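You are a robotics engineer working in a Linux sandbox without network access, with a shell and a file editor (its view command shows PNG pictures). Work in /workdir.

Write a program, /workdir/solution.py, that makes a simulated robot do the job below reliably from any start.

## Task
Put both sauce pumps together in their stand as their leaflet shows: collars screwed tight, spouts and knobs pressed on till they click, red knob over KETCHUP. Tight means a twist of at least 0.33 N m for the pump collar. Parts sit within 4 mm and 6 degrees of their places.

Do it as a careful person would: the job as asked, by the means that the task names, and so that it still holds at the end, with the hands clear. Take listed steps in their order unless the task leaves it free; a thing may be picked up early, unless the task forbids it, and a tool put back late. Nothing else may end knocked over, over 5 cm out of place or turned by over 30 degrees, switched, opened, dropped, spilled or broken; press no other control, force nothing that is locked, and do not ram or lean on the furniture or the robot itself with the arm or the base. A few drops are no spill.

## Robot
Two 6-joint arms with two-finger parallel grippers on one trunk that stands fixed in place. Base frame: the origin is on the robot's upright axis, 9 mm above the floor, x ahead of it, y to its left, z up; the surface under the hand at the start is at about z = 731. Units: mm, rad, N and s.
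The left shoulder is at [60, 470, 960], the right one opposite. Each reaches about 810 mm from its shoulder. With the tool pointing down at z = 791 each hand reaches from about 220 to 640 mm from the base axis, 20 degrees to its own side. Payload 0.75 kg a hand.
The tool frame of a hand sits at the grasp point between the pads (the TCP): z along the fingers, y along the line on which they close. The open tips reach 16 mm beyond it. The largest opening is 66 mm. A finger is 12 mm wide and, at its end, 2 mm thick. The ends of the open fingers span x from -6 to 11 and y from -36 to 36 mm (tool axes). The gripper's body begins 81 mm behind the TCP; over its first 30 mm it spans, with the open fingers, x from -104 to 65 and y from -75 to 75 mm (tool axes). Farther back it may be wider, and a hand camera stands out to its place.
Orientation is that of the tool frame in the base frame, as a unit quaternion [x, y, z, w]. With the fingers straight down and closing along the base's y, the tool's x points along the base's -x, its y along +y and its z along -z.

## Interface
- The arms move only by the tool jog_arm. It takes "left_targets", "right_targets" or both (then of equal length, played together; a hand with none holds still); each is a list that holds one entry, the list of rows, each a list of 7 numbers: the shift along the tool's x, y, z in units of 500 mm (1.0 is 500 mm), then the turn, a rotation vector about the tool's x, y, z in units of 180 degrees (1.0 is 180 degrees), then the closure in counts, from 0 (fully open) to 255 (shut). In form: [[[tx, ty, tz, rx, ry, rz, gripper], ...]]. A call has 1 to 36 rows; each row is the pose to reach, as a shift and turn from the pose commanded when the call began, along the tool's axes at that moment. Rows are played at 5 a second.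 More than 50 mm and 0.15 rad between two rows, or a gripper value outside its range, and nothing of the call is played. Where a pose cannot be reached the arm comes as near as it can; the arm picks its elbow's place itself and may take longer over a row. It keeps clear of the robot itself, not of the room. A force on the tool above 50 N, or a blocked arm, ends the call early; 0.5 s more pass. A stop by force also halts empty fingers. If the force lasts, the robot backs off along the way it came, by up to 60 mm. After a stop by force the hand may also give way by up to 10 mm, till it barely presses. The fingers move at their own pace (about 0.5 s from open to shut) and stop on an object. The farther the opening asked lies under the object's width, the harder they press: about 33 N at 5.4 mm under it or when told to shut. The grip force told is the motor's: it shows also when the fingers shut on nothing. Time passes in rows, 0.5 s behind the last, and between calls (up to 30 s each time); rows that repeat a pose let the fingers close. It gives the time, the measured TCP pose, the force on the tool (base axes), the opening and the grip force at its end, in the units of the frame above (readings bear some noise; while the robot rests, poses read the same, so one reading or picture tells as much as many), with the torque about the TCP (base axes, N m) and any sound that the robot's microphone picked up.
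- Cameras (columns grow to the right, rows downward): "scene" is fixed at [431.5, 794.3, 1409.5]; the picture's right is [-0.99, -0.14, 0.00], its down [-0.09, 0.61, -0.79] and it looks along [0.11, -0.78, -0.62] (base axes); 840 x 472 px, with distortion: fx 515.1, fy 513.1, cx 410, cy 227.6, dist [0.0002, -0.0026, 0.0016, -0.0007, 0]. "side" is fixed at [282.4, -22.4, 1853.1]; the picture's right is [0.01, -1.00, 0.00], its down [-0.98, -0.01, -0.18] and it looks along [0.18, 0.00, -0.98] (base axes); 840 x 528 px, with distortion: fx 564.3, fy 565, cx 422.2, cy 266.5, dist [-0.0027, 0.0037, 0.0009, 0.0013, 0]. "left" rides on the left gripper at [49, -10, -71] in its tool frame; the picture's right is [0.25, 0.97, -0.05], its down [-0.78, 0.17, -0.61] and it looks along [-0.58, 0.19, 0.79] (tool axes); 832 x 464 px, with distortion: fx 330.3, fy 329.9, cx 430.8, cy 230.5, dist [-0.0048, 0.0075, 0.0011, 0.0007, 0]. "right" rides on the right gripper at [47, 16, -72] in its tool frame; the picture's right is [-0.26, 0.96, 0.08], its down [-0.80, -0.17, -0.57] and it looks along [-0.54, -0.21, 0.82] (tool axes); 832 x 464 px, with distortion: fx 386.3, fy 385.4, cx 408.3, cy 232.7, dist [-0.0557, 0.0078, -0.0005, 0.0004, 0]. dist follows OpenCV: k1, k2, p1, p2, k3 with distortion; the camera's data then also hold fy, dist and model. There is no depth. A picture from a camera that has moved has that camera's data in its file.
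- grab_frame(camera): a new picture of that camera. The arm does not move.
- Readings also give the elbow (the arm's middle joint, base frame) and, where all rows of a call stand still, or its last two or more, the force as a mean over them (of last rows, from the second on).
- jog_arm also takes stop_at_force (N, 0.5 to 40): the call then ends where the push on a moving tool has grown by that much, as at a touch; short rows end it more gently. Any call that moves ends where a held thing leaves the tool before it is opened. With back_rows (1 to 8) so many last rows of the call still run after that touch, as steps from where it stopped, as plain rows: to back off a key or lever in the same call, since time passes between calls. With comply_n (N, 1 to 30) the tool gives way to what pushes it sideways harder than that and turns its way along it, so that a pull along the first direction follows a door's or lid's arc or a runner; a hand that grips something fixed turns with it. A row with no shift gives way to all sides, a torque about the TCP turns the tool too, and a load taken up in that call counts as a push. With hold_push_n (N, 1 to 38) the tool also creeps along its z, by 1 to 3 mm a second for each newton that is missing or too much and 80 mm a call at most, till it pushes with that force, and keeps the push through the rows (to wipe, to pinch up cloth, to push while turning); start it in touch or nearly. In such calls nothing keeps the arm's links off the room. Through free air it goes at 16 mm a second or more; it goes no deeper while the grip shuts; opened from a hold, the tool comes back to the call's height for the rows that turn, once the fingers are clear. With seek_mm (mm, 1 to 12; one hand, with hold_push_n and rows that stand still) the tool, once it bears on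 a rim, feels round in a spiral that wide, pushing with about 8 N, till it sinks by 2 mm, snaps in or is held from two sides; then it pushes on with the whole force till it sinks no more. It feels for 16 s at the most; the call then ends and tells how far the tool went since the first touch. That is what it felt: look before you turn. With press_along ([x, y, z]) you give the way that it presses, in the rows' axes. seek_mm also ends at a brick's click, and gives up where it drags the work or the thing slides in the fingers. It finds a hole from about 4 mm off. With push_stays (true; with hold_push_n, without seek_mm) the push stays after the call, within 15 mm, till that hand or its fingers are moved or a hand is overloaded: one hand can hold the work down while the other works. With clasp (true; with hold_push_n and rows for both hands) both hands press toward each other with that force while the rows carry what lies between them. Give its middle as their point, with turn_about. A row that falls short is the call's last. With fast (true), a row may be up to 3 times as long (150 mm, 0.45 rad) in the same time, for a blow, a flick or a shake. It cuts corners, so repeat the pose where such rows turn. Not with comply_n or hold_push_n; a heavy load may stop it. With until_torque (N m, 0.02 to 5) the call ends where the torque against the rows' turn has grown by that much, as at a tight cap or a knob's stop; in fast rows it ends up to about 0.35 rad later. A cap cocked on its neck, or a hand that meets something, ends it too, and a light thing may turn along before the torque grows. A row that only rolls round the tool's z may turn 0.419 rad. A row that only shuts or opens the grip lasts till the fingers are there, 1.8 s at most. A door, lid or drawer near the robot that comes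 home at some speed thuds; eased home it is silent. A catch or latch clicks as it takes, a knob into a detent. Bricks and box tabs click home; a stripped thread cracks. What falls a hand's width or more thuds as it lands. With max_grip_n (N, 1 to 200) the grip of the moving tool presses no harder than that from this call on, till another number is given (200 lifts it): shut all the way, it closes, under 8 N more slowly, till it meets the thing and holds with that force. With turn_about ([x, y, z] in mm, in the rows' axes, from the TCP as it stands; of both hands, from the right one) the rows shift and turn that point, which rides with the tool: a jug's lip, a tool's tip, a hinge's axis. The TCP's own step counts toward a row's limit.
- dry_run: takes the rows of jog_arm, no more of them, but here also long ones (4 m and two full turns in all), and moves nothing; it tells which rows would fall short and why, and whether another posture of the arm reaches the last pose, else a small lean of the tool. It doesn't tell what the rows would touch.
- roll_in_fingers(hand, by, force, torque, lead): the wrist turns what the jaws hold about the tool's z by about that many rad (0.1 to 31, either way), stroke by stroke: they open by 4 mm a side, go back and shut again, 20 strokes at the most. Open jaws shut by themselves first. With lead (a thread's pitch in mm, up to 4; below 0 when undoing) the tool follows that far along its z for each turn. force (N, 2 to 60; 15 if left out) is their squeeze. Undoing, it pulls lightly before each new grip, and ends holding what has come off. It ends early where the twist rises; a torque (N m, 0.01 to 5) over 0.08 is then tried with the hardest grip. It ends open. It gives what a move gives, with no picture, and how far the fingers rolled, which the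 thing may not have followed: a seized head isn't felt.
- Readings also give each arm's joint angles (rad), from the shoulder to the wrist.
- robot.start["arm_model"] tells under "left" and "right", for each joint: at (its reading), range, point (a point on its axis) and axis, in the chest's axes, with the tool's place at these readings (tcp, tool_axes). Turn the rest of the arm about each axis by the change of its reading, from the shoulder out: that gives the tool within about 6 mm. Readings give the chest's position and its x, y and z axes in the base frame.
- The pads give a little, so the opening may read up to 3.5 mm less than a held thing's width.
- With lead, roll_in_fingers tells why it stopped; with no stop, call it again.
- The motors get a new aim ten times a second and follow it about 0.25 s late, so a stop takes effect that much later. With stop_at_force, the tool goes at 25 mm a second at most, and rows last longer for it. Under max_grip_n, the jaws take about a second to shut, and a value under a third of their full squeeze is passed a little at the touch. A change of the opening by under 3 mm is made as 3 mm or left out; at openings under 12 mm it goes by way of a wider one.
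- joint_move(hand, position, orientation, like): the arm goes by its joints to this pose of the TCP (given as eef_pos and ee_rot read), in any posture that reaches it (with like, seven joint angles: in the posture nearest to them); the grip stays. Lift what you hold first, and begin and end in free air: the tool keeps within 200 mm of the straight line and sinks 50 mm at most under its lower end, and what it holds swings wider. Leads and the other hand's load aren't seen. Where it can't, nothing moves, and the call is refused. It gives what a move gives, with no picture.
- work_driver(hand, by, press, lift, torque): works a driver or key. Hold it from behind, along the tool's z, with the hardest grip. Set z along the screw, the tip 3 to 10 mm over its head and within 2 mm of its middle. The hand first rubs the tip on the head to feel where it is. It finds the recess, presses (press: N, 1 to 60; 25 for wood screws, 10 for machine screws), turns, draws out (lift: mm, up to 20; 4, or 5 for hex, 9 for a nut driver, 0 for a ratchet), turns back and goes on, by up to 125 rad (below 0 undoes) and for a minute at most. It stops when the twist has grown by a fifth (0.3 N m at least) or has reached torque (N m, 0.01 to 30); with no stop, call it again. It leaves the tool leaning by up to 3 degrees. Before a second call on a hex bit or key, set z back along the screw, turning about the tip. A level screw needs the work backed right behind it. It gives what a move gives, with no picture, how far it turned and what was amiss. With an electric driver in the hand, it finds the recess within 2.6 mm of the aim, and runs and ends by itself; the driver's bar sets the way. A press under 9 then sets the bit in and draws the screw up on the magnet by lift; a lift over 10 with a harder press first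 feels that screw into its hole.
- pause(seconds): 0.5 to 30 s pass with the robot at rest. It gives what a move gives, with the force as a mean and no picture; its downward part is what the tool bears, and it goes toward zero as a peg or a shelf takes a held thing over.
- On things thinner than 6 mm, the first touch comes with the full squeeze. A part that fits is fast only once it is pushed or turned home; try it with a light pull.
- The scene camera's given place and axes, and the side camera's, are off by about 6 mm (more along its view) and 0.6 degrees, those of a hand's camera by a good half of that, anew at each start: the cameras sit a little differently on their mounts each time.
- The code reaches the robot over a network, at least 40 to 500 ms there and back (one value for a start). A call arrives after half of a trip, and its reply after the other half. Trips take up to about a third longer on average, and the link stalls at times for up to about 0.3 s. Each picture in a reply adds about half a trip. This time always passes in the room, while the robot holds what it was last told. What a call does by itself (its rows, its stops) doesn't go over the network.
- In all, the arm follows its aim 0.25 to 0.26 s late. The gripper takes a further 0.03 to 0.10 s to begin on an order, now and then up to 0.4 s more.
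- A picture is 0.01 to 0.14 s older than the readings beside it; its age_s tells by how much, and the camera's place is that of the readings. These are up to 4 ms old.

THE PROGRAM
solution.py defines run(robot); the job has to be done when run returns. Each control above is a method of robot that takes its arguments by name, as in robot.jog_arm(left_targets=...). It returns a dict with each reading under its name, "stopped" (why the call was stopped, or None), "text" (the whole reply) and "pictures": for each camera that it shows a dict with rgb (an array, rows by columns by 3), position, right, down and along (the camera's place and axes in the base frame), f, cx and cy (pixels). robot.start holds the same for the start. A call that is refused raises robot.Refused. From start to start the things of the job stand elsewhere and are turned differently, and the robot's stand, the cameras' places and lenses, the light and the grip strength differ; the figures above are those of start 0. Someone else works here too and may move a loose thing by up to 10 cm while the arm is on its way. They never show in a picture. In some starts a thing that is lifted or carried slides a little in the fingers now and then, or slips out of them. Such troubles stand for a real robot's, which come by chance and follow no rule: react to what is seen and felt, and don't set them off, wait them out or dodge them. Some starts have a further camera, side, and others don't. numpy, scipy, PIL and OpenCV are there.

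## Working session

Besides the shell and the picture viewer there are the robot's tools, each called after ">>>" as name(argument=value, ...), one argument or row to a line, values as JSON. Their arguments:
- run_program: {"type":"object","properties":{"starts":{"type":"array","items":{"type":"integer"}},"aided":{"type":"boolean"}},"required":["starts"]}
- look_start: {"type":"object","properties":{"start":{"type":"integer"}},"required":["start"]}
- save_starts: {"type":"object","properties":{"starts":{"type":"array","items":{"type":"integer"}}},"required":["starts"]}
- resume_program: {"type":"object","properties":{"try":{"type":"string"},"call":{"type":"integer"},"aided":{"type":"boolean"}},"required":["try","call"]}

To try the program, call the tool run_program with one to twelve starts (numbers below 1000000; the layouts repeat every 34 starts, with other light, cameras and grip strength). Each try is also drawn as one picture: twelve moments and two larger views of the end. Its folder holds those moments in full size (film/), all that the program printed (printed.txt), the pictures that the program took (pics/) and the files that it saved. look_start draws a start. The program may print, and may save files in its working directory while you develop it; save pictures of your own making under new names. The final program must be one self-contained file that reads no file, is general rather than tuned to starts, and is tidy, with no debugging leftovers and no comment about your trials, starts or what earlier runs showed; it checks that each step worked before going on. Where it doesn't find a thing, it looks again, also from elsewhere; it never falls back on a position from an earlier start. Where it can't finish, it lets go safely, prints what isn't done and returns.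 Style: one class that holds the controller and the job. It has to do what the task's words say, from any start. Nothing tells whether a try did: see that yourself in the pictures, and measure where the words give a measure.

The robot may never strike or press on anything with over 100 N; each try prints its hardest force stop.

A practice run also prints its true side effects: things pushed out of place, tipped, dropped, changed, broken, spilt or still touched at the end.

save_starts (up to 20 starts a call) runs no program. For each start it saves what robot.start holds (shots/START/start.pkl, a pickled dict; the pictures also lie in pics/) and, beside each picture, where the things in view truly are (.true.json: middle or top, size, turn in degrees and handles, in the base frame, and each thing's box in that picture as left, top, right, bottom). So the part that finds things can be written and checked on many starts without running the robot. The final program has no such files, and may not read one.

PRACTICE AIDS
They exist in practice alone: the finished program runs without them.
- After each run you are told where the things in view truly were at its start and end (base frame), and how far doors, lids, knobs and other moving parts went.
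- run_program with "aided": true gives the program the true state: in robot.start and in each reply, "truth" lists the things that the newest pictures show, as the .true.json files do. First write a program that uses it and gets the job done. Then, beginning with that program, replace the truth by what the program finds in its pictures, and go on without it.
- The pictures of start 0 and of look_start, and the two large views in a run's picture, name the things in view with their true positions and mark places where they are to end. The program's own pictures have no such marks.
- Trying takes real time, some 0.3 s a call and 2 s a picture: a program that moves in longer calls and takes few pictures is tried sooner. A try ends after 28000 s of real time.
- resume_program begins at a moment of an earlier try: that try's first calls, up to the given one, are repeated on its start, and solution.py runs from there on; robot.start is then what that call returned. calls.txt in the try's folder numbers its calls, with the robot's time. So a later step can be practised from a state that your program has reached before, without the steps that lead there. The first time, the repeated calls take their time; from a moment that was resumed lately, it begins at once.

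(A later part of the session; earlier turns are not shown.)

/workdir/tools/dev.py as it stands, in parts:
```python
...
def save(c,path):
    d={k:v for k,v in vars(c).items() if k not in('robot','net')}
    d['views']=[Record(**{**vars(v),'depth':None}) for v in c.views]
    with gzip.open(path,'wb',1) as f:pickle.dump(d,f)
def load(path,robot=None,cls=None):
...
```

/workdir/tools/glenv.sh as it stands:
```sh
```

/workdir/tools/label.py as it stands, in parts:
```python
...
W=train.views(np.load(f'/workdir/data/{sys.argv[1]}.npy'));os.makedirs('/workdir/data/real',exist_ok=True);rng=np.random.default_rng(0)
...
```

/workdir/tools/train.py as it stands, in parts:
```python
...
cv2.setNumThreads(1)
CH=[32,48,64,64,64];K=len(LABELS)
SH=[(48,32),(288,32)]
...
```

```bash
cd /workdir && sed -n 1,108p code/c_arms.py | cut -c1-220; sed -n 116,317p code/a_geom.py | cut -c1-200
```

```text
# ------------------------------------------------------------------------------------------------- the arms

HANDS = ("left", "right")
SIDE = {"left": 1, "right": -1}
UPPER_ARM, FOREARM, HAND = np.array([60., 0, 300]), 300, 199.7
WIDE_OPEN, FULL_SQUEEZE = 66, 200
JOINT_LOW, JOINT_HIGH = np.array([-3, -1.78, .07, -3, -1.8, -3]), np.array([3, 1.19, 3, 3, 2.15, 3])
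TIPS = np.array([3.2, 0, 16.7])
BENT = np.array([0, 0, 0, 0, 9, 0])
LEAST_MOVE = np.array([.035, .035, .05, .12, .08, .2]) * DEG
STIFFNESS = np.array([65, 240, 235, 58, 78, 30]) * 1000.
MIRROR = np.diag([1., -1, 1, 1])
DOWN = np.diag([-1., 1, -1])


def links(shoulder, q):
    """Poses of the upper arm, the forearm, the rolled forearm and the tool at joint angles q (..., 6)."""
    upper = pose(about(Z, q[..., 0]) @ about(Y, q[..., 1]), shoulder)
    fore = upper @ pose(about(Y, q[..., 2] - np.pi / 2), UPPER_ARM)
    rolled = fore @ pose(about(X, q[..., 3]), FOREARM * X)
    tool = rolled @ pose(about(Y, q[..., 4]) @ about(X, q[..., 5])) @ pose(about(Y, np.pi / 2), HAND * X)
    return upper, fore, rolled, tool


def joints(shoulder, T, near=np.zeros(6)):
    """Joint angles for tool poses, and the angle by which they keep off their limits (below 0: out of reach)."""
    wrist = T[..., :3, 3] - HAND * T[..., :3, 2] - shoulder
    upper, lean = norm(UPPER_ARM), np.arctan2(UPPER_ARM[0], UPPER_ARM[2])
    stretch = (norm(wrist) ** 2 - upper ** 2 - FOREARM ** 2) / (2 * upper * FOREARM)
    bend = np.arccos(np.clip(stretch, -1, .99))
    swing = np.arctan2(wrist[..., 1], wrist[..., 0])
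    pitch = (np.arctan2(norm(wrist[..., :2]), wrist[..., 2]) - lean
             - np.arctan2(FOREARM * np.sin(bend), upper + FOREARM * np.cos(bend)))
    M = about(Y, np.pi / 2 - pitch - bend - lean) @ about(Z, -swing) @ T[..., :3, :3] @ about(Y, -np.pi / 2)
    one, other = (np.stack([swing, pitch, bend + lean, np.arctan2(sign * M[..., 1, 0], -sign * M[..., 2, 0]),
                            sign * np.arccos(np.clip(M[..., 0, 0], -1, 1)),
                            np.arctan2(sign * M[..., 0, 1], sign * M[..., 0, 2])], -1) for sign in (1, -1))
    q = np.where((norm(one - near) < norm(other - near))[..., None], one, other)
    return q, np.minimum(np.minimum(q - JOINT_LOW, JOINT_HIGH - q).min(-1), 3 * (.975 - stretch))


def joint_twists(shoulder, q):
    """Each joint's axis and the speed that it gives to the point at the origin, as columns."""
    upper, fore, rolled, tool = links(shoulder, q)
    axes = np.array([Z, upper[:3, 1], upper[:3, 1], fore[:3, 0], rolled[:3, 1], tool[:3, 2]])
    return np.r_[axes.T, np.cross([shoulder, shoulder, fore[:3, 3]] + [rolled[:3, 3]] * 3, axes).T]


def sag_and_play(q):
    """How far the joints hang beyond their aim by their weight, and how far friction holds them back."""
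    upper, fore, rolled, tool = links(np.zeros(3), q)
    hand = .08 * tool[..., :3, 2]
    forearm = hand + .452 * fore[..., :3, 0]
    whole = forearm + .00261 * fore[..., :3, 3]
    load = np.stack([9.81 * (np.cross(Z, lever) * axis).sum(-1) for lever, axis in (
        (whole, Z), (whole, upper[..., :3, 1]), (forearm, upper[..., :3, 1]), (hand, fore[..., :3, 0]),
        (hand, rolled[..., :3, 1]), (hand, Z))], -1)
    return ((load * [0, .123, .11, 1.2, .5, 0] + [0, .1, 0, 0, 0, 0]) * DEG,
            (np.abs(load) * [0, .06, 0, 0, 0, 0] + [.24, .15, .37, .12, .1, .12]) * DEG)


def joint_line(stops, step=.025):
    """Joint angles every few steps on straight lines through some stops."""
    stops = np.array(stops)
    way = np.r_[0, np.cumsum(norm(np.diff(stops, axis=0) * [1, 1, .7, .35, .35, .25]) + 1e-9)]
    marks = np.linspace(0, way[-1], int(way[-1] / step) + 2)
    return np.transpose([np.interp(marks, way, angles) for angles in stops.T])


def eased(rows):
    """The shares of a way that a few more than so many rows cover, starting and ending slowly."""
    steps = np.arange(int(rows + 1.7)) + .5
    steps = np.minimum(steps, steps[::-1]).clip(None, 1.7)
    return np.cumsum(steps) / steps.sum()


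def tool_axes(azimuth, tilt, bank=0):
    """The tool leaning from straight down toward an azimuth, with the camera on its near side."""
    return about(Z, azimuth) @ about(X, bank) @ about(Y, -np.asarray(tilt, float)) @ DOWN


def balls_in(x0, x1, y0, y1, z0, z1, radius):
    """Balls (x, y, z, radius) that fill a box, with a little to spare."""
    rows = [np.linspace(a + radius, b - radius, max(round((b - a) / radius / 1.5), 1))
            for a, b in ((x0, x1), (y0, y1), (z0, z1))]
    return [(*centre, radius * 1.15 + 3) for centre in itertools.product(*rows)]


def finger_balls():
    found, levels = [], [-64, -50, -39.5, 16.7]
    for z in (16.7, 14, 11, 7.5, 3.5, -1, -6, -12, -19, -27, -36, -46, -56, -66):
        spare = max(10 - z, 0) / 25
        x0, x1 = np.interp(z, levels, [-24, -27, -21.9, -1.8]), np.interp(z, levels, [26, 28, 19, 8.3])
        faces = np.interp(z, levels, [8.9, 7, 5.65, .16]), np.interp(z, levels, [24.6, 24.6, 24.6, 1.15])
        found += [(x, y, z + .109 * y, spare) for x in np.linspace(x0, x1, 3) for y in faces[z > 12:]]
    return np.array(found)


FINGER_BALLS = finger_balls()
PALM_BALLS = np.array(balls_in(-27, 27, -75, 75, -108, -80, 14) + balls_in(-104, -24, -23, 23, -145, -100, 20)
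                      + balls_in(-30, 30, -32, 32, -230, -108, 27) + balls_in(27, 65, -24, 24, -111, -72, 10))


def hand_balls(opening):
    finger = FINGER_BALLS + [0, opening / 2, 0, 0]
    return np.r_[finger, finger @ MIRROR, PALM_BALLS]




# --------------------------------------------------------------------------------------------------- shapes

LABELS = ("room mat holder robot rim wall well tray ketchup mustard pan pan_in grate grate_side jar jar_in lid "
          "lid_under neck neck_in socket socket_in barrel flange bore ball spring spring_end rod piston collar "
          "collar_top collar_in knob knob_top stem tube hub plug").split()
L = Record(**{name: number for number, name in enumerate(LABELS)})
ALIKE = np.where(np.isin(np.arange(256), [L.tube, L.hub, L.plug]), L.rod, np.arange(256))


def loft(rings, labels):
    """Vertices, faces and face labels of the skin over a row of closed rings."""
    rings = np.asarray(rings, float)
    count, n, _ = rings.shape
    a = np.arange((count - 1) * n)
    b = a - a % n + (a + 1) % n
    faces = np.r_[np.c_[a, b, b + n], np.c_[a, b + n, a + n]]
    return rings.reshape(-1, 3), faces, np.tile(np.repeat(np.broadcast_to(labels, count - 1), n), 2)


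def lathe(profile, labels, at=(0, 0), half=(0, 0), n=28):
    """A profile of (radius, z) swept round a rectangle of the given half sizes; radius None is its middle."""
    angle = (np.arange(n) + .5) * 2 * np.pi / n
    out = np.c_[np.cos(angle), np.sin(angle)] / (np.cos(np.pi / n) if half[0] else np.sinc(1 / n) ** 2)
    rings = [np.c_[(0 * out if r is None else np.sign(out) * half + out * r) + at, np.full(n, z)] for r, z in profile]
    return loft(rings, labels)


def box(x0, x1, y0, y1, z0, z1, labels):
    return lathe([(None, z0), (0, z0), (0, z1), (None, z1)], labels, ((x0 + x1) / 2, (y0 + y1) / 2),
                 ((x1 - x0) / 2, (y1 - y0) / 2), 4)


def pipe(path, radius, label, n=14):
    """A closed pipe along a path of (x, z)."""
    path = np.insert(np.array(path, float), 1, 0, axis=1)
    along = unit(np.diff(path, axis=0))
    across = np.cross(Y, unit(np.r_[along[:1], along[1:] + along[:-1], along[-1:]]))
    angle = np.arange(n)[:, None] * 2 * np.pi / n
    rings = path[:, None] + radius * (across[:, None] * np.cos(angle) + Y * np.sin(angle))
    return loft(np.r_[0 * rings[:1] + path[0], rings, 0 * rings[:1] + path[-1]], label)


def mesh(*pieces):
    """Joins pieces and lists the edges that may show as an outline or as a border between two labels."""
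    sizes = [len(piece[0]) for piece in pieces]
    starts = np.cumsum([0] + sizes[:-1])
    V = np.concatenate([piece[0] for piece in pieces])
    _, first, same = np.unique(np.c_[V.round(3), np.repeat(starts, sizes)], True, True, axis=0)
    F = first[same.ravel()][np.concatenate([piece[1] + start for piece, start in zip(pieces, starts)])]
    N = np.cross(V[F[:, 1]] - V[F[:, 0]], V[F[:, 2]] - V[F[:, 0]])
    real = norm(N) > 1e-6
    F, N, labels = F[real], unit(N[real]), np.concatenate([piece[2] for piece in pieces])[real]
    ends = np.sort(np.r_[F[:, :2], F[:, 1:], F[:, ::2]], axis=1)
    key = ends @ [len(V), 1]
    one, other = np.unique(key, True)[1], len(key) - 1 - np.unique(key[::-1], True)[1]
    E = np.c_[ends[one], one % len(F), other % len(F)]
    border = (labels[E[:, 2]] != labels[E[:, 3]]) | (one == other)
    keep = border | ((N[E[:, 2]] * N[E[:, 3]]).sum(1) < .99999)
    middle = (V.min(0) + V.max(0)) / 2
    return Record(V=V, F=F, N=N, D=(N * V[F[:, 0]]).sum(1), labels=labels, E=E[keep], border=border[keep],
                  middle=middle, radius=norm(V - middle).max())


def stand_pieces():
    def ring(x, y0, y1, z):
        return [(x, max(y0, y1), z), (-x, max(y0, y1), z), (-x, min(y0, y1), z), (x, min(y0, y1), z)]

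    pieces = [lathe([(0, 8.1), (0, 84.2)], L.wall, half=(59.4, 111.8), n=4), box(-124.6, 59.4, -111.8, 111.8, 0, 8.1, L.wall),
              lathe([(0, 8.1), (0, 11.5), (-2.9, 11.5), (-2.9, 8.2), (None, 8.2)], [L.wall] * 2 + [L.tray] * 2,
                    (TRAY_X, 0), (31.6, 107), 4)]
    for side, label in ((1, L.ketchup), (-1, L.mustard)):
        y = side * BAY_Y
        rings = [ring(59.4, 0, side * 111.8, 84.2), ring(52.3, y - 47.2, y + 47.2, 84.2),
                 ring(52.3, y - 47.2, y + 47.2, 8.2), ring(0, y, y, 8.2)]
        pieces += [loft(rings, [L.rim, L.well, L.well]), box(-59.9, -59.4, y - 40.1, y + 40.1, 45.5, 75.9, label)]
    return pieces


def finger_pieces():
    """The finger on the tool's +y side, with its pad at y = 0."""
    def ring(points, y):
        x, z = np.array(points).T
        y = np.interp(z, [-64, -39.5, 16.7], y)
        return np.c_[x, y, z + .109 * y]

    edge = [(-1.8, 16.7), (8.3, 16.7), (18.9, -38.8), (25.5, -45.7), (26.5, -47.6), (29.3, -54.9), (28.3, -59.9),
            (23.1, -63.8), (-19, -61.7), (-25.1, -58.4), (-27.8, -52.2), (-25.3, -46.8), (-21.9, -39.8)]
    window = [(1.8, -1.4), (1.9, -1.4), (10.1, -43.6), (14.5, -48.2), (18.3, -52.3), (18.9, -53.2), (18.8, -54.7),
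              (17.6, -55.9), (-18, -55.5), (-19.1, -55.3), (-18.4, -54.4), (-16.5, -49.7), (-13.7, -44.3)]
    pad, back = [8.9, 5.65, .16], [24.6, 24.65, 1.15]
    rings = [ring(window, back), ring(window, pad), ring(edge, pad), ring(edge, back), ring(window, back)]
    return [loft(rings, L.robot), box(-19.5, 19, 8.1, 25.7, -75.3, -61, L.robot)]


def holder_pieces(x, y, outer, inner, height):
    return [lathe([(outer, 0), (outer, height), (inner, height), (inner, 0)], L.holder, (x, y), n=20)]


TRAY_X, BAY_Y, NECK_X, SOCKET_X = -93.2, 54, 18.1, -29.9
HOLDERS = [(x, side * y, outer, inner, height) for side in (1, -1) for x, y, outer, inner, height in (
    (-19.7, 175.2, 18, 15, 24), (-19.7, 240.3, 14.4, 11.5, 13.6), (-19.7, 305.3, 6.7, 0, 13.6),
    (-11.6, 375.5, 11, 5.7, 13.9), (-81.8, 325.4, 7.3, 4.7, 5))]
PIECES = {
    "mat": [lathe([(0, -8.2), (0, -1.5), (-1.5, 0), (None, 0)], L.mat, (-19.9, 0), (159.9, 410.2), 4)],
    "stand": stand_pieces(),
    **{f"holder{number}": holder_pieces(*holder) for number, holder in enumerate(HOLDERS)},
    "pan": [lathe([(None, 0), (3.5, 0), (4.5, 1), (5, 13.4), (4.4, 14), (2.2, 14), (2, 3), (None, 3)],
                  [L.pan] * 5 + [L.pan_in] * 2, half=(21.5, 95), n=16)],
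    "grate": [box(-21.5, 21.5, -94.5, 94.5, 13.5, 16, [L.grate_side, L.grate_side, L.grate]),
              box(-21.5, -19, -94.5, 94.5, 0, 13.5, L.grate_side), box(19, 21.5, -94.5, 94.5, 0, 13.5, L.grate_side)],
    "jar": [lathe([(None, 0), (5.6, 0), (6.6, 1), (7, 91.4), (6.4, 92), (4.6, 92), (4.2, 3), (None, 3)],
                  [L.jar] * 5 + [L.jar_in] * 2, half=(43, 38), n=20)],
    "lid": [box(-52, 52, -47, 47, 6, 8.1, [L.lid_under, L.lid, L.lid]),
            lathe([(-2, 6), (-2, 0), (0, 0), (0, 6)], L.lid_under, half=(45.5, 40.5), n=4),
            lathe([(18, 8.1), (18, 12.8), (18.9, 13.8), (18.9, 22.5), (18.2, 24.6), (14.3, 24.6), (14.3, 8.2),
                   (None, 8.2)], [L.neck] * 5 + [L.neck_in] * 2, (NECK_X, 0)),
            lathe([(10.4, 8.1), (10.4, 22.5), (6, 22.5), (6, 8.2), (None, 8.2)], [L.socket] * 2 + [L.socket_in] * 2,
                  (SOCKET_X, 0), n=20)],
    "barrel": [lathe([(None, 0), (11.5, 0), (13.7, 3), (13.7, 85), (17.5, 85), (17.5, 95), (12, 95), (12, 6), (None, 6)],
                     [L.barrel] * 3 + [L.flange] * 3 + [L.bore] * 2)],
    "ball": [lathe([(8.06 * np.sin(a), 8 - 8.06 * np.cos(a)) for a in np.linspace(0, np.pi, 11)], L.ball, n=20)],
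    "spring": [lathe([(None, .5), (9.7, .5), (9.7, 49.5), (None, 49.5)], [L.spring_end, L.spring, L.spring_end], n=20)],
    "plunger": [lathe([(None, 0), (7.8, 0), (10.3, 2.5), (10.3, 13), (5.9, 13), (5.9, 71.5), (4.5, 73), (None, 73)],
                      [L.piston] * 4 + [L.rod] * 3, n=20)],
    "collar": [lathe([(20.5, 0), (23.9, 0), (24.4, 3), (24.4, 23), (22.1, 26.5), (6.8, 26.5), (6.8, 23), (20.5, 23),
                      (20.5, 0)], [L.collar] * 4 + [L.collar_top] + [L.collar_in] * 3)],
    "knob": [lathe([(None, 0), (13.9, 0), (13.9, 14), (21, 15), (21, 27), (18.1, 30), (None, 30)],
                   [L.stem] * 2 + [L.knob] * 2 + [L.knob_top] * 2)],
    "spout": [lathe([(None, 0), (3.5, 0), (4.6, 1.5), (4.6, 14.3), (8.5, 14.3), (8.5, 33), (None, 33)],
                    [L.plug] * 3 + [L.hub] * 3, n=20),
              pipe([(0, 33), (0, 42.3), (-.6, 46.7), (-2.5, 49.8), (-5.7, 51.7), (-10, 52.3), (-50.6, 52.3), (-55, 51.6),
                    (-58.5, 49.6), (-60.9, 46.4), (-62.2, 42), (-63.4, 33.7)], 4.65, L.tube)],
    "finger": finger_pieces(),
    "leaflets": [box(0, 2, -470, 470, 0, 305, L.room)],
}
MESHES = {name: mesh(*pieces) for name, pieces in PIECES.items()}


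def facing(shape, M):
    return shape.N @ np.linalg.solve(M[:3, :3], -M[:3, 3]) > shape.D


def cast(items, rays):
    """Depth, label and item number of what each ray (x, y, 1) hits first; an item is (mesh, pose in the camera)."""
    depth, label, owner = np.full(len(rays), 1e4), np.zeros(len(rays), int), np.full(len(rays), -1)
    directions, rays = unit(rays), rays.astype("f")
    for number, (shape, M) in enumerate(items):
        middle = apply(M, shape.middle)
        outside = middle @ middle - shape.radius ** 2 * 1.1
        near = np.flatnonzero(directions @ middle > (np.sqrt(outside) if outside > 0 else -1e9))
        if not len(near):
            continue
        front = facing(shape, M)
        if not front.any():
            continue
        corners = apply(M, shape.V)[shape.F[front]]
        planes = np.cross(corners, corners[:, [1, 2, 0]])
        planes = (planes / ((planes[:, 0] * corners[:, 2]).sum(1)[:, None, None] - 1e-9)).astype("f")
        a, b, c = (rays[near] @ planes[:, k].T for k in range(3))
        closeness = (a + b + c) * (np.minimum(np.minimum(a, b), c) >= 0)
        face = closeness.argmax(1)
        distance = 1 / np.maximum(closeness[np.arange(len(near)), face], 1e-5)
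        hit = distance < depth[near]
        depth[near[hit]], label[near[hit]], owner[near[hit]] = distance[hit], shape.labels[front][face[hit]], number
    return depth, label, owner


def outline(items, focal, spacing=5, which=None):
    """Visible points on the borders between labels, every few pixels, with the labels inside and outside."""
    found = [np.zeros((0, 6))]
    for number in range(len(items)) if which is None else which:
        shape, M = items[number]
        a, b = facing(shape, M)[shape.E[:, 2:].T]
        A, B = apply(M, shape.V)[shape.E[(a != b) | (a & shape.border), :2].T]
        ahead = np.maximum(A[:, 2], B[:, 2]) > 15
        if not ahead.any():
            continue
        A, B = A[ahead], B[ahead]
        cut = A + (B - A) * (15 - A[:, 2:]) / (B[:, 2:] - A[:, 2:] + 1e-9)
        A, B = np.where(A[:, 2:] < 15, cut, A), np.where(B[:, 2:] < 15, cut, B)
        run = B[:, :2] / B[:, 2:] - A[:, :2] / A[:, 2:]
        ends = np.r_[0, np.cumsum(norm(run) + 1e-9)]
        step = np.clip(ends[-1] / 60, 1.5 / focal, spacing / focal)
        marks = np.arange(step / 2, ends[-1], step)
        i = np.searchsorted(ends, marks) - 1
        t = ((marks - ends[i]) / np.diff(ends)[i])[:, None]
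        P = A[i] + (B[i] - A[i]) * t * A[i, 2:] / (t * A[i, 2:] + (1 - t) * B[i, 2:])
        rows = np.c_[P, unit(run)[i, ::-1] * [1, -1], np.full(len(i), number)]
        found.append(rows[(np.abs(P[:, :2] / P[:, 2:]) * focal < (450, 290)).all(1)])
    found = np.concatenate(found)
    P, normal, item = found[:, :3], found[:, 3:5], found[:, 5].astype(int)
    rays, aside = P / P[:, 2:], np.c_[normal, 0 * item] * .8 / focal
    depth, label, owner = (values.reshape(2, -1) for values in cast(items, np.r_[rays - aside, rays + aside]))
    label = ALIKE[label]
    seen = (depth.max(0) > P[:, 2] * (1 - 2.8 / focal)) & (owner == item).any(0) & (label[0] != label[1])
    flip = owner[0] != item
    normal, label = np.where(flip[:, None], -normal, normal), np.where(flip, label[::-1], label)
    return Record(P=P[seen], normal=normal[seen], item=item[seen], inside=label[0, seen], outside=label[1, seen])
```

```bash
cd /workdir && . tools/env.sh && python tools/clean.py 023_106 023_107 023_108 023_109 023_110 023_111 023_112 023_113; ls data/real/*.idx | xargs -n1 basename | tr '\n' ' '; ls data/syn_5*
```

```text
023_106 103 of 123 doubts {'pan': 1, 'grate': 2, 'collar': 4}
023_107 98 of 115 doubts {'pan': 25, 'plunger': 12, 'barrel': 7, 'spring': 2}
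023_108 74 of 102 doubts {'jar': 7, 'collar': 2}
023_109 97 of 167 doubts {'spring': 33, 'grate': 14, 'lid': 2, 'ball': 2, 'pan': 12}
023_110 53 of 95 doubts {'jar': 20, 'grate': 3}
023_111 71 of 83 doubts {}
023_112 36 of 48 doubts {'pan': 2, 'spout': 3}
023_113 80 of 130 doubts {'grate': 16, 'jar': 1}
015_start1.idx 015_start3.idx 015_start4.idx 015_start6.idx 016_start18.idx 016_start20.idx 016_start29.idx 016_start4.idx 017_start20.idx 019_start20.idx 019_start3.idx 019_start4.idx 019_start7.idx 020_start69.idx 020_start74.idx 020_start78.idx 020_start86.idx 021_start71.idx 021_start75.idx 021_start86.idx runs_006_start3.idx runs_006_start6.idx runs_010_start10.idx runs_010_start17.idx runs_010_start23.idx shots_0.idx shots_1.idx shots_10.idx shots_11.idx shots_12.idx shots_13.idx shots_14.idx shots_15.idx shots_16.idx shots_17.idx shots_18.idx shots_19.idx shots_2.idx shots_20.idx shots_21.idx shots_22.idx shots_23.idx shots_24.idx shots_25.idx shots_26.idx shots_27.idx shots_28.idx shots_29.idx shots_3.idx shots_31.idx shots_32.idx shots_33.idx shots_34.idx shots_35.idx shots_36.idx shots_37.idx shots_38.idx shots_39.idx shots_4.idx shots_40.idx shots_41.idx shots_42.idx shots_44.idx shots_45.idx shots_46.idx shots_47.idx shots_48.idx shots_49.idx shots_5.idx shots_50.idx shots_51.idx shots_52.idx shots_53.idx shots_6.idx shots_7.idx shots_8.idx shots_9.idx data/syn_51_0.npy
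data/syn_51_1.npy
data/syn_51_2.npy
data/syn_51_3.npy
data/syn_52_0.npy
```

```bash
cd /workdir && . tools/env.sh && cat > tools/widen.py <<'E'
import numpy as np,sys
def shapes(CH):
    S=[(16,3,32),(9,32,32)]
    for a,b in zip(CH,CH[1:]):S+=[(4,a,b),(9,b,b),(9,b,b)]
    for a,b in zip(CH[::-1],CH[-2::-1]):S+=[(1,a,b),(9,b,b)]
    return S+[(1,32,39)]
f=np.load('/workdir/data/n5.npy');o=0;out=[];r=np.random.default_rng(0)
for (t,a,b),(_,A,B) in zip(shapes([32,48,64,64,64]),shapes([32,48,80,96,96])):
    m=f[o:o+(t*a+1)*b].reshape(-1,b);o+=m.size;w=m[:-1].reshape(t,a,b);W=r.normal(0,w.std()*.5,(t,A,B));W[:,a:,:b]*=.01;W[:,:a,:b]=w
    out+=[W.ravel(),np.r_[m[-1],np.zeros(B-b)]];print(t,a,b,round(float(w.std()),3),end='; ')
assert o==len(f);np.save('/workdir/data/n5w.npy',np.concatenate(out).astype('f'));print(len(f),sum(map(len,out)))
E
python tools/widen.py && sed -i 's/^CH=\[32,48,64,64,64\]/CH=[32,48,80,96,96]/' tools/train.py
cat > /tmp/chain.sh <<'E'
cd /workdir; . tools/env.sh
python tools/label.py n5w runs/023_start{106,107,108,109,110,111,112,113}
while pgrep -f "python3.13 tools/synth.py" >/dev/null; do sleep 3; done
python tools/cutouts.py
train2 n6 36000 .002 .5 data/n5w.npy
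E
bgrun /tmp/chain.log bash /tmp/chain.sh; ls runs/023_start109 runs/023_start113 | tr '\n' ' '; cat /tmp/t1.py; cat tools/mock.py | cut -c1-220
```

```text
16 3 32 0.351; 9 32 32 0.103; 4 32 48 0.141; 9 48 48 0.089; 9 48 48 0.083; 4 48 64 0.114; 9 64 64 0.08; 9 64 64 0.076; 4 64 64 0.1; 9 64 64 0.077; 9 64 64 0.075; 4 64 64 0.094; 9 64 64 0.079; 9 64 64 0.082; 1 64 64 0.159; 9 64 64 0.077; 1 64 64 0.151; 9 64 64 0.083; 1 64 48 0.145; 9 48 48 0.104; 1 48 32 0.194; 9 32 32 0.121; 1 32 39 0.127; 443575 783879
runs/023_start109: calls.pkl calls.txt clean.pkl code.py.txt film film.png looks.pkl pics printed.txt solution.py state_0022_pick.pkl state_0022_put_in.pkl state_0030_insert.pkl state_0035_recover.pkl state_0037_insert.pkl state_0044_recover.pkl state_0047_seek.pkl state_0054_seek.pkl state_0058_seek.pkl state_0062_pick.pkl state_0070_insert.pkl state_0097_pick.pkl state_0097_put_in.pkl state_0106_recover.pkl state_0109_seek.pkl state_0113_pick.pkl state_0121_insert.pkl state_0127_recover.pkl state_0130_seek.pkl state_0137_seek.pkl state_0141_seek.pkl state_0145_recover.pkl state_0145_seek.pkl state_0151_recover.pkl state_0151_seek.pkl state_0157_seek.pkl state_0161_recover.pkl state_0161_seek.pkl state_0167_seek.pkl state_0173_seek.pkl state_0177_recover.pkl state_0177_seek.pkl state_0183_recover.pkl state_0183_seek.pkl state_0189_seek.pkl state_0199_recover.pkl state_0199_seek.pkl state_0205_recover.pkl state_0205_seek.pkl state_0211_seek.pkl state_0219_seek.pkl state_0223_recover.pkl state_0223_seek.pkl state_0229_seek.pkl state_0239_recover.pkl state_0239_seek.pkl state_0245_seek.pkl state_0255_recover.pkl state_0255_seek.pkl state_0261_seek.pkl state_0265_recover.pkl state_0265_seek.pkl state_0271_recover.pkl state_0271_seek.pkl state_0276_seek.pkl state_0286_recover.pkl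 state_0286_seek.pkl state_0292_recover.pkl state_0292_seek.pkl state_0297_end.pkl state_0297_seek.pkl trace.txt  runs/023_start113: calls.pkl calls.txt clean.pkl code.py.txt film film.png looks.pkl pics printed.txt solution.py state_0022_pick.pkl state_0022_put_in.pkl state_0030_insert.pkl state_0059_pick.pkl state_0059_put_in.pkl state_0062_recover.pkl state_0062_seek.pkl state_0066_pick.pkl state_0074_insert.pkl state_0085_recover.pkl state_0088_seek.pkl state_0095_seek.pkl state_0099_recover.pkl state_0099_seek.pkl state_0108_seek.pkl state_0115_seek.pkl state_0119_recover.pkl state_0119_seek.pkl state_0129_seek.pkl state_0133_seek.pkl state_0140_recover.pkl state_0140_seek.pkl state_0147_seek.pkl state_0151_seek.pkl state_0155_pick.pkl state_0163_set_down.pkl state_0169_pick.pkl state_0177_set_down.pkl state_0183_recover.pkl state_0183_seek.pkl state_0193_seek.pkl state_0197_seek.pkl state_0207_recover.pkl state_0207_seek.pkl state_0213_recover.pkl state_0213_seek.pkl state_0219_recover.pkl state_0219_seek.pkl state_0225_recover.pkl state_0225_seek.pkl state_0230_recover.pkl state_0230_seek.pkl state_0235_seek.pkl state_0241_seek.pkl state_0245_recover.pkl state_0245_seek.pkl state_0252_seek.pkl state_0255_end.pkl trace.txt from dev import *
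for f,n,k in (('023_start110/state_0051_recover',26,2),('023_start110/state_0057_recover',26,2),('023_start110/state_0067_recover',26,1),('023_start106/state_0093_pick',24,2),('023_start106/state_0086_recover',24,3),('023_start109/state_0137_recover',24,2),('023_start113/state_0095_recover',24,2),('023_start107/state_0044_seek',23,2)):
    c=load(f'runs/{f}.pkl');p=c.frames[n];p.known=False;t=time.process_time();c.find(p,c.views[-k:]);print(f,f'{p.fit:.2f}',pdesc(c.pose_of(p)),f'{time.process_time()-t:.1f}')
"""python tools/mock.py RUN [P_TROUBLE]: runs the flow without physics or pictures, to catch errors; trace in /tmp/mock_startN"""
import dev,view,sys,random
from dev import *
d=view.folder(sys.argv[1]);p=float((sys.argv[2:]+[0])[0]);w='/tmp/mock_start'+d.split('_start')[1];os.makedirs(w,exist_ok=True);os.chdir(w);OPT['keep']=[];OPT['patience']=9999;random.seed(1)
class Fake:
    Refused=type('Refused',(Exception,),{});start={};t=0
    def reply(s,k={},**more):
        r=dict(text='',stopped=None,time=s.t)
        for a in c.arms:
            q=s.q[a.hand];T=links(a.shoulder,q)[3];h=a.hand
            if h+'_targets' in k:
                v=np.array(k[h+'_targets'][0][-1]);A=a.aim@pose(turn(v[3:6]*np.pi),v[:3]*500)
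                if norm((A-T)[:3,3])>40:T=A;q=joints(a.shoulder,A,a.q)[0]
            r.update({h+'_eef_pos':T[:3,3],h+'_ee_rot':Rotation.from_matrix(T[:3,:3]).as_quat(),h+'_joint angles':np.insert(q*np.where([1,0,0,1,0,1],-SIDE[h],1),2,0),h+'_gripper_width':a.opening or (a.grasp if random.ran
        return {**r,**more}
    def jog_arm(s,**k):
        n=len(next(v for x,v in k.items() if 'targets' in x)[0]);assert 0<n<37;s.t+=n*.2+.7;return s.reply(k,stopped='blocked' if random.random()<p/4 else None,text='heard: snap'*s.hard)
    def joint_move(s,**k):return s.reply()
    def pause(s,**k):return s.reply()
F=Fake();F.hard=False
class Mock(Dev):
    def pictures(c,*n):F.t+=.7*len(n);return {x:0 for x in n}
    def take_in(c,pictures):
        for x in c.parts:x.fit=None if random.random()>p/3 else 0.
        for x in c.parts:
            if x.kind.name=='collar' and x.bay:x.turned=getattr(x,'turned',0)+1.3;x.T=pose(at=x.kind.seat+max(8-x.turned/2.2,0)*Z)
        return 1
    def hop(c,arm,q):F.q[arm.hand]=q;return super().hop(arm,q)
    def fit(c,*a):return np.zeros((len(c.frames),2))
    def find(c,part,views):
        if part.kind.name in('ball','spring') and part.bay:return 0
        c.hang(part,c.mat,np.zeros(6))
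        if not part.known:part.T=first[part.number]
        part.known=True;part.fit=.8;return .8
    def drive(c,arm,path,push=None):
        F.q[arm.hand]=np.array(path[-1])-c.offsets[arm.slot];F.hard=bool(push is not None and push[2]<-20);return super().drive(arm,path,push)
R=Logged(F);c=load(sorted(glob.glob(d+'/state_*put_in.pkl'))[0],R,Mock);F.q={a.hand:a.q for a in c.arms};first={x.number:x.T for x in c.parts}
c.run();print('calls',R.n,'time',round(F.t))
```

```bash
cd /workdir && . tools/env.sh && grep -B3 -A3 "find stand" runs/02*/trace.txt | cut -c1-190 | head -50; grep -h "left the tool" -B4 runs/0{18,19,20,21,22,23}*/trace.txt | cut -c1-160 | head -70
```

```text
runs/020_start69/trace.txt- 381  597.2    approach right ball#41 {tips=arr(2, 4, 4) widths=[16 16] openings=[34.  26.8] costs=[0.  0.8]} 0
runs/020_start69/trace.txt- 382  602.7     travel right [ 568.3 -247.9  820.8] t0 a-134 err [-0.5  0.1 -0.7] 
runs/020_start69/trace.txt- 383  602.7      look right stand 0.51 sta1:0.09 gra24:0.54 bal41:0.75 (0.4s)
runs/020_start69/trace.txt: 383  602.7      find stand#1 0.36 [592.3 -41.1 757.3] tilt 0.1 yaw 0.3 (1.1s)
runs/020_start69/trace.txt- 384  606.4      glide right [ 569.1 -248.   792.6] t0 a-155 err [-0.1  0.5  1.4] [ 0.  -0.  -0.1] F [1.6 1.8 2.3] Mz -0.08 w 33.0
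runs/020_start69/trace.txt- 385  606.4      look right stand 0.56 sta1:0.25 pan23:0.15 bal41:1.00 (0.4s)
runs/020_start69/trace.txt- 386  608.7      glide right [ 569.1 -248.1  777. ] t0 a-155 err [0.5 0.4 0.4] [-0.1 -0.1 -0.1] F [0.7 0.3 1.9] Mz -0.05 w 33.0
--
runs/020_start74/trace.txt-  24   52.2      find spring#37 0.00 [ 519.9 -342.3  759.3] tilt 0.0 yaw -91.4 
runs/020_start74/trace.txt-  25   55.8      glide left [401.3 216.7 799.4] t20 a-90 err [ 0.3 -0.3  0.4] [-0.   0.4  0.4] F [0.9 1.1 2.9] Mz 0.0 w 12.9
runs/020_start74/trace.txt-  26   55.8      look left stand 0.66 sta1:0.19 pan23:1.00 gra24:0.00 jar25:0.58 spo32:0.36 spr37:0.26 (0.3s)
runs/020_start74/trace.txt:  26   55.8      find stand#1 0.00 [569.3 -32.1 759.7] tilt 0.0 yaw 0.9 
runs/020_start74/trace.txt-  26   55.8      find grate#24 0.00 [ 438.5 -269.4  759.8] tilt 0.0 yaw 166.6 
runs/020_start74/trace.txt-  27   58.5      glide left [401.3 213.8 783.6] t20 a-90 err [ 0.5 -0.3 -0. ] [-0.2 -0.1  0.1] F [ 1.1 -1.3  2.6] Mz -0.03 w 12.9
runs/020_start74/trace.txt-  27   58.5     -> [401.3 213.8 783.6] t20 a-90
--
runs/020_start74/trace.txt- 403  728.4    open_to left 0.00 -> 46.7
runs/020_start74/trace.txt- 404  730.5    glide left [482.5 146.6 818.1] t40 a27 err [ 0.5 -0.2  0.3] [-0.2 -0.3  0. ] F [ 5.8 -7.2 -4. ] Mz -0.05 w 46.7
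runs/020_start74/trace.txt- 405  730.5     look left stand 0.76 sta1:0.12 col35:0.94 (0.3s) held [485.8 147.5 794.8] tilt 0.5 yaw 26.9
runs/020_start74/trace.txt: 405  730.5     find stand#1 0.00 [569.3 -32.2 759.7] tilt 0.0 yaw 1.0 
runs/020_start74/trace.txt- 405  730.5   insert left collar#1
runs/020_start74/trace.txt- 405  730.5    carry left arr(1, 4, 4) 65
runs/020_start74/trace.txt- 405  730.5     park right
--
runs/020_start74/trace.txt- 436  784.1    sweep 46 0 -0.05 [-9.6 11.7  1.1] 56.8 [-0.2  0.3  1.6  0.1]
runs/020_start74/trace.txt- 437  789.2    sweep -76 12 0.07 [-10.3   5.6   3. ] 46.0 [ 0.   0.4  1.  -0.5]
runs/020_start74/trace.txt- 438  789.2    look left stand 0.41 sta1:0.19 lid27:0.49 lid28:0.18 plu33:0.12 col35:0.59 (0.6s)
runs/020_start74/trace.txt: 438  789.2    find stand#1 0.00 [569.3 -32.3 759.7] tilt 0.0 yaw 0.6 
runs/020_start74/trace.txt- 438  789.2    collar 0.21 [-0.2 -0.   6.5] [0.1 0.9 0. ] 0.5918367346938775 stand [0.4 0. ] -0.3
runs/020_start74/trace.txt- 439  795.3    sweep 76 0 -0.09 [-5.2  6.8  1.7] 57.0 [-0.2 -0.3  0.9 -1. ]
runs/020_start74/trace.txt- 440  800.0    sweep -76 12 0.09 [-8.8  5.9  2.4] 47.6 [ 0.1  0.3  1.2 -1.1]
--
runs/020_start74/trace.txt- 481  931.4      look right stand 0.64 sta1:0.42 pan23:0.59 lid28:0.12 spo32:0.54 col36:0.97 (0.3s)
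runs/020_start74/trace.txt- 482  934.2      glide right [ 395.5 -141.9  799.3] t30 a-16 err [-0.1 -0.3  0.3] [-0.2 -0.3  0.5] F [-3.2 -3.4  2.8] Mz -0.02 w 66.0
runs/020_start74/trace.txt- 483  934.2      look right stand 0.57 sta1:0.16 pan23:0.36 lid28:0.15 spo32:0.52 col36:0.99 (0.4s)
runs/020_start74/trace.txt: 483  934.2      find stand#1 0.00 [567.1 -32.5 759.7] tilt 0.0 yaw 0.5 
runs/020_start74/trace.txt- 484  937.0      glide right [ 399.2 -143.   783.8] t30 a-16 err [-0.5  0.1  0.9] [-0.1 -0.2  0.3] F [-3.4 -4.9  2.5] Mz -0.07 w 66.0
runs/020_start74/trace.txt- 484  937.0     -> [ 399.2 -143.   783.8] t30 a-16
runs/020_start74/trace.txt- 485  938.5    open_to right 0.00 -> 45.5
--
runs/020_start74/trace.txt- 567 1139.4      look right stand 0.73 sta1:0.28 spo32:0.57 kno39:0.88 (0.3s)
runs/020_start74/trace.txt- 568 1142.2      glide right [ 496.6 -268.   802.7] t50 a-3 err [-0.2 -0.3 -0.3] [-0.1  0.   0.2] F [-4.2 -2.3  4.2] Mz 0.06 w 57.0
runs/020_start74/trace.txt- 569 1142.2      look right stand 0.54 sta1:0.07 spo32:0.25 kno39:0.60 (0.3s)
runs/020_start74/trace.txt: 569 1142.2      find stand#1 0.38 [567.3 -29.4 759.7] tilt 0.0 yaw -0.9 
runs/020_start74/trace.txt- 570 1144.9      glide right [ 503.3 -268.4  788.2] t50 a-3 err [-0.6  0.5  0.4] [0.  0.  0.2] F [-3.2 -2.   3.5] Mz 0.04 w 57.0
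runs/020_start74/trace.txt- 570 1144.9     -> [ 503.3 -268.4  788.2] t50 a-3
runs/020_start74/trace.txt- 571 1146.8    open_to right 0.00 -> 39.6
--
runs/020_start78/trace.txt-  22   34.5    approach left pan#23 {tips=arr(348, 4, 4) widths=arr(348,) openings=arr(348,) costs=arr(348,)} 221
runs/020_start78/trace.txt-  23   54.3     travel left [435.9 274.2 824.6] t20 a-91 err [ 0.2 -0.1  0.5] 
 148  264.6   insert right lid#-1
 148  264.6    carry right arr(1, 4, 4) 20
 148  264.6     park left
 149  269.5      travel left [ 355.4  438.1 1094.2] t22 a-5 err [-1.8 -1.7  0.8] 
 150  272.0      !! stopped in row 5 (right hand): the held thing left the tool; the commanded pose is now the measured one
 150  272.0      xx travel RuntimeError('the right arm was stopped in row 5 (right hand): the held thing left the tool; the commanded pose is now the measured o
 150  272.0     xx carry RuntimeError('the right arm was stopped in row 5 (right hand): the held thing left the tool; the commanded pose is now the measured one
 150  272.0    xx insert RuntimeError('the right arm was stopped in row 5 (right hand): the held thing left the tool; the commanded pose is now the measured one
--
  32   69.0       travel left [ 357.4  439.5 1094.9] t23 a-6 err [ 0.2 -1.2  1.8] (0.3s)
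  33   72.1     travel right [ 357.3 -125.2  822.2] t27 a46 err [ 0.2  0.6 -0.4] (0.3s)
  35   72.1     look left right stand 0.64 pan23:0.31 gra24:0.57 jar26:0.04 spr37:0.48 bal41:0.30 (0.6s) held [ 360.7  461.7 1069.8] tilt 2.8 yaw 85.1
  35   72.1     find jar#26 0.00 [ 659.7 -193.6  745.4] tilt 0.0 yaw -158.4 
  37   84.9      !! stopped in row 13 (left hand): the held thing left the tool; the commanded pose is now the measured one
  37   84.9      xx glide RuntimeError('the left arm was stopped in row 13 (left hand): the held thing left the tool; the commanded pose is now the measured one
  37   84.9     xx close_in RuntimeError('the left arm was stopped in row 13 (left hand): the held thing left the tool; the commanded pose is now the measured o
  37   84.9    xx insert RuntimeError('the left arm was stopped in row 13 (left hand): the held thing left the tool; the commanded pose is now the measured one'
--
  29   58.3    glide left [454.8 235.2 815.8] t10 a-20 err [-1.8  1.  -2.5] [0.2 0.3 0.1] F [-1.2  0.3 -4.1] Mz 0.0 w 1.9
  30   58.3     look left stand 0.51 pan23:0.47 (0.4s) held [419.7 148.1 789.5] tilt 1.0 yaw -19.4
  30   58.3   insert left pan#0
  30   58.3    carry left arr(1, 4, 4) 17.30
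  31   65.9      !! stopped in row 25 (left hand): the held thing left the tool; the commanded pose is now the measured one
  31   65.9      xx travel RuntimeError('the left arm was stopped in row 25 (left hand): the held thing left the tool; the commanded pose is now the measured on
  31   65.9     xx carry RuntimeError('the left arm was stopped in row 25 (left hand): the held thing left the tool; the commanded pose is now the measured one'
  31   65.9    xx insert RuntimeError('the left arm was stopped in row 25 (left hand): the held thing left the tool; the commanded pose is now the measured one'
--
 838 1396.5      look left stand 0.79 spo32:0.84 (0.2s)
 839 1398.2      glide left [549.  340.3 787.8] t32 a31 err [-0.4  0.1  0.5] [-0.1 -0.   0.3] F [-6.2  1.7  1.9] Mz 0.05 w 32.6
 839 1398.2     -> [549.  340.3 787.8] t32 a31
 840 1399.4    open_to left 0.00 -> 14.4
 841 1401.8     !! stopped in row 6 (left hand): the held thing left the tool; the commanded pose is now the measured one
 841 1401.8     xx glide RuntimeError('the left arm was stopped in row 6 (left hand): the held thing left the tool; the commanded pose is now the measured one')
 841 1401.8    xx pick RuntimeError('the left arm was stopped in row 6 (left hand): the held thing left the tool; the commanded pose is now the measured one')
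--
  26   54.0      find spring#38 0.31 [ 572.  -409.4  746.4] tilt 0.0 yaw 14.7 (0.4s)
  27   57.7      glide left [390.1 214.8 770.3] t20 a-90 err [-0.   0.5 -0.2] [-0.1 -0.1  0.1] F [-4.7  3.4  2.7] Mz -0.02 w 12.1
  27   57.7     -> [390.1 214.8 770.3] t20 a-90
  28   59.0    open_to left 0.00 -> 2.0
  29   61.0     !! stopped in row 5 (left hand): the held thing left the tool; the commanded pose is now the measured one
  29   61.0     xx glide RuntimeError('the left arm was stopped in row 5 (left hand): the held thing left the tool; the commanded pose is now the measured one')
  29   61.0    xx pick RuntimeError('the left arm was stopped in row 5 (left hand): the held thing left the tool; the commanded pose is now the measured one')
--
  92  151.0   insert left pan#0
  92  151.0    carry left arr(1, 4, 4) 17.30
  92  151.0      park right
  93  155.2       travel right [ 357.1 -439.3 1092.9] t23 a7 err [ 0.5  1.2 -0.2] 
  94  158.3      !! stopped in row 10 (left hand): the held thing left the tool; the commanded pose is now the measured one heard: thud, thud
  94  158.3      xx travel RuntimeError('the left arm was stopped in row 10 (left hand): the held thing left the tool; the commanded pose is now the measured on
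  94  158.3     xx carry RuntimeError('the left arm was stopped in row 10 (left hand): the held thing left the tool; the commanded pose is now the measured one'
  94  158.3    xx insert RuntimeError('the left arm was stopped in row 10 (left hand): the held thing left the tool; the commanded pose is now the measured one'
```

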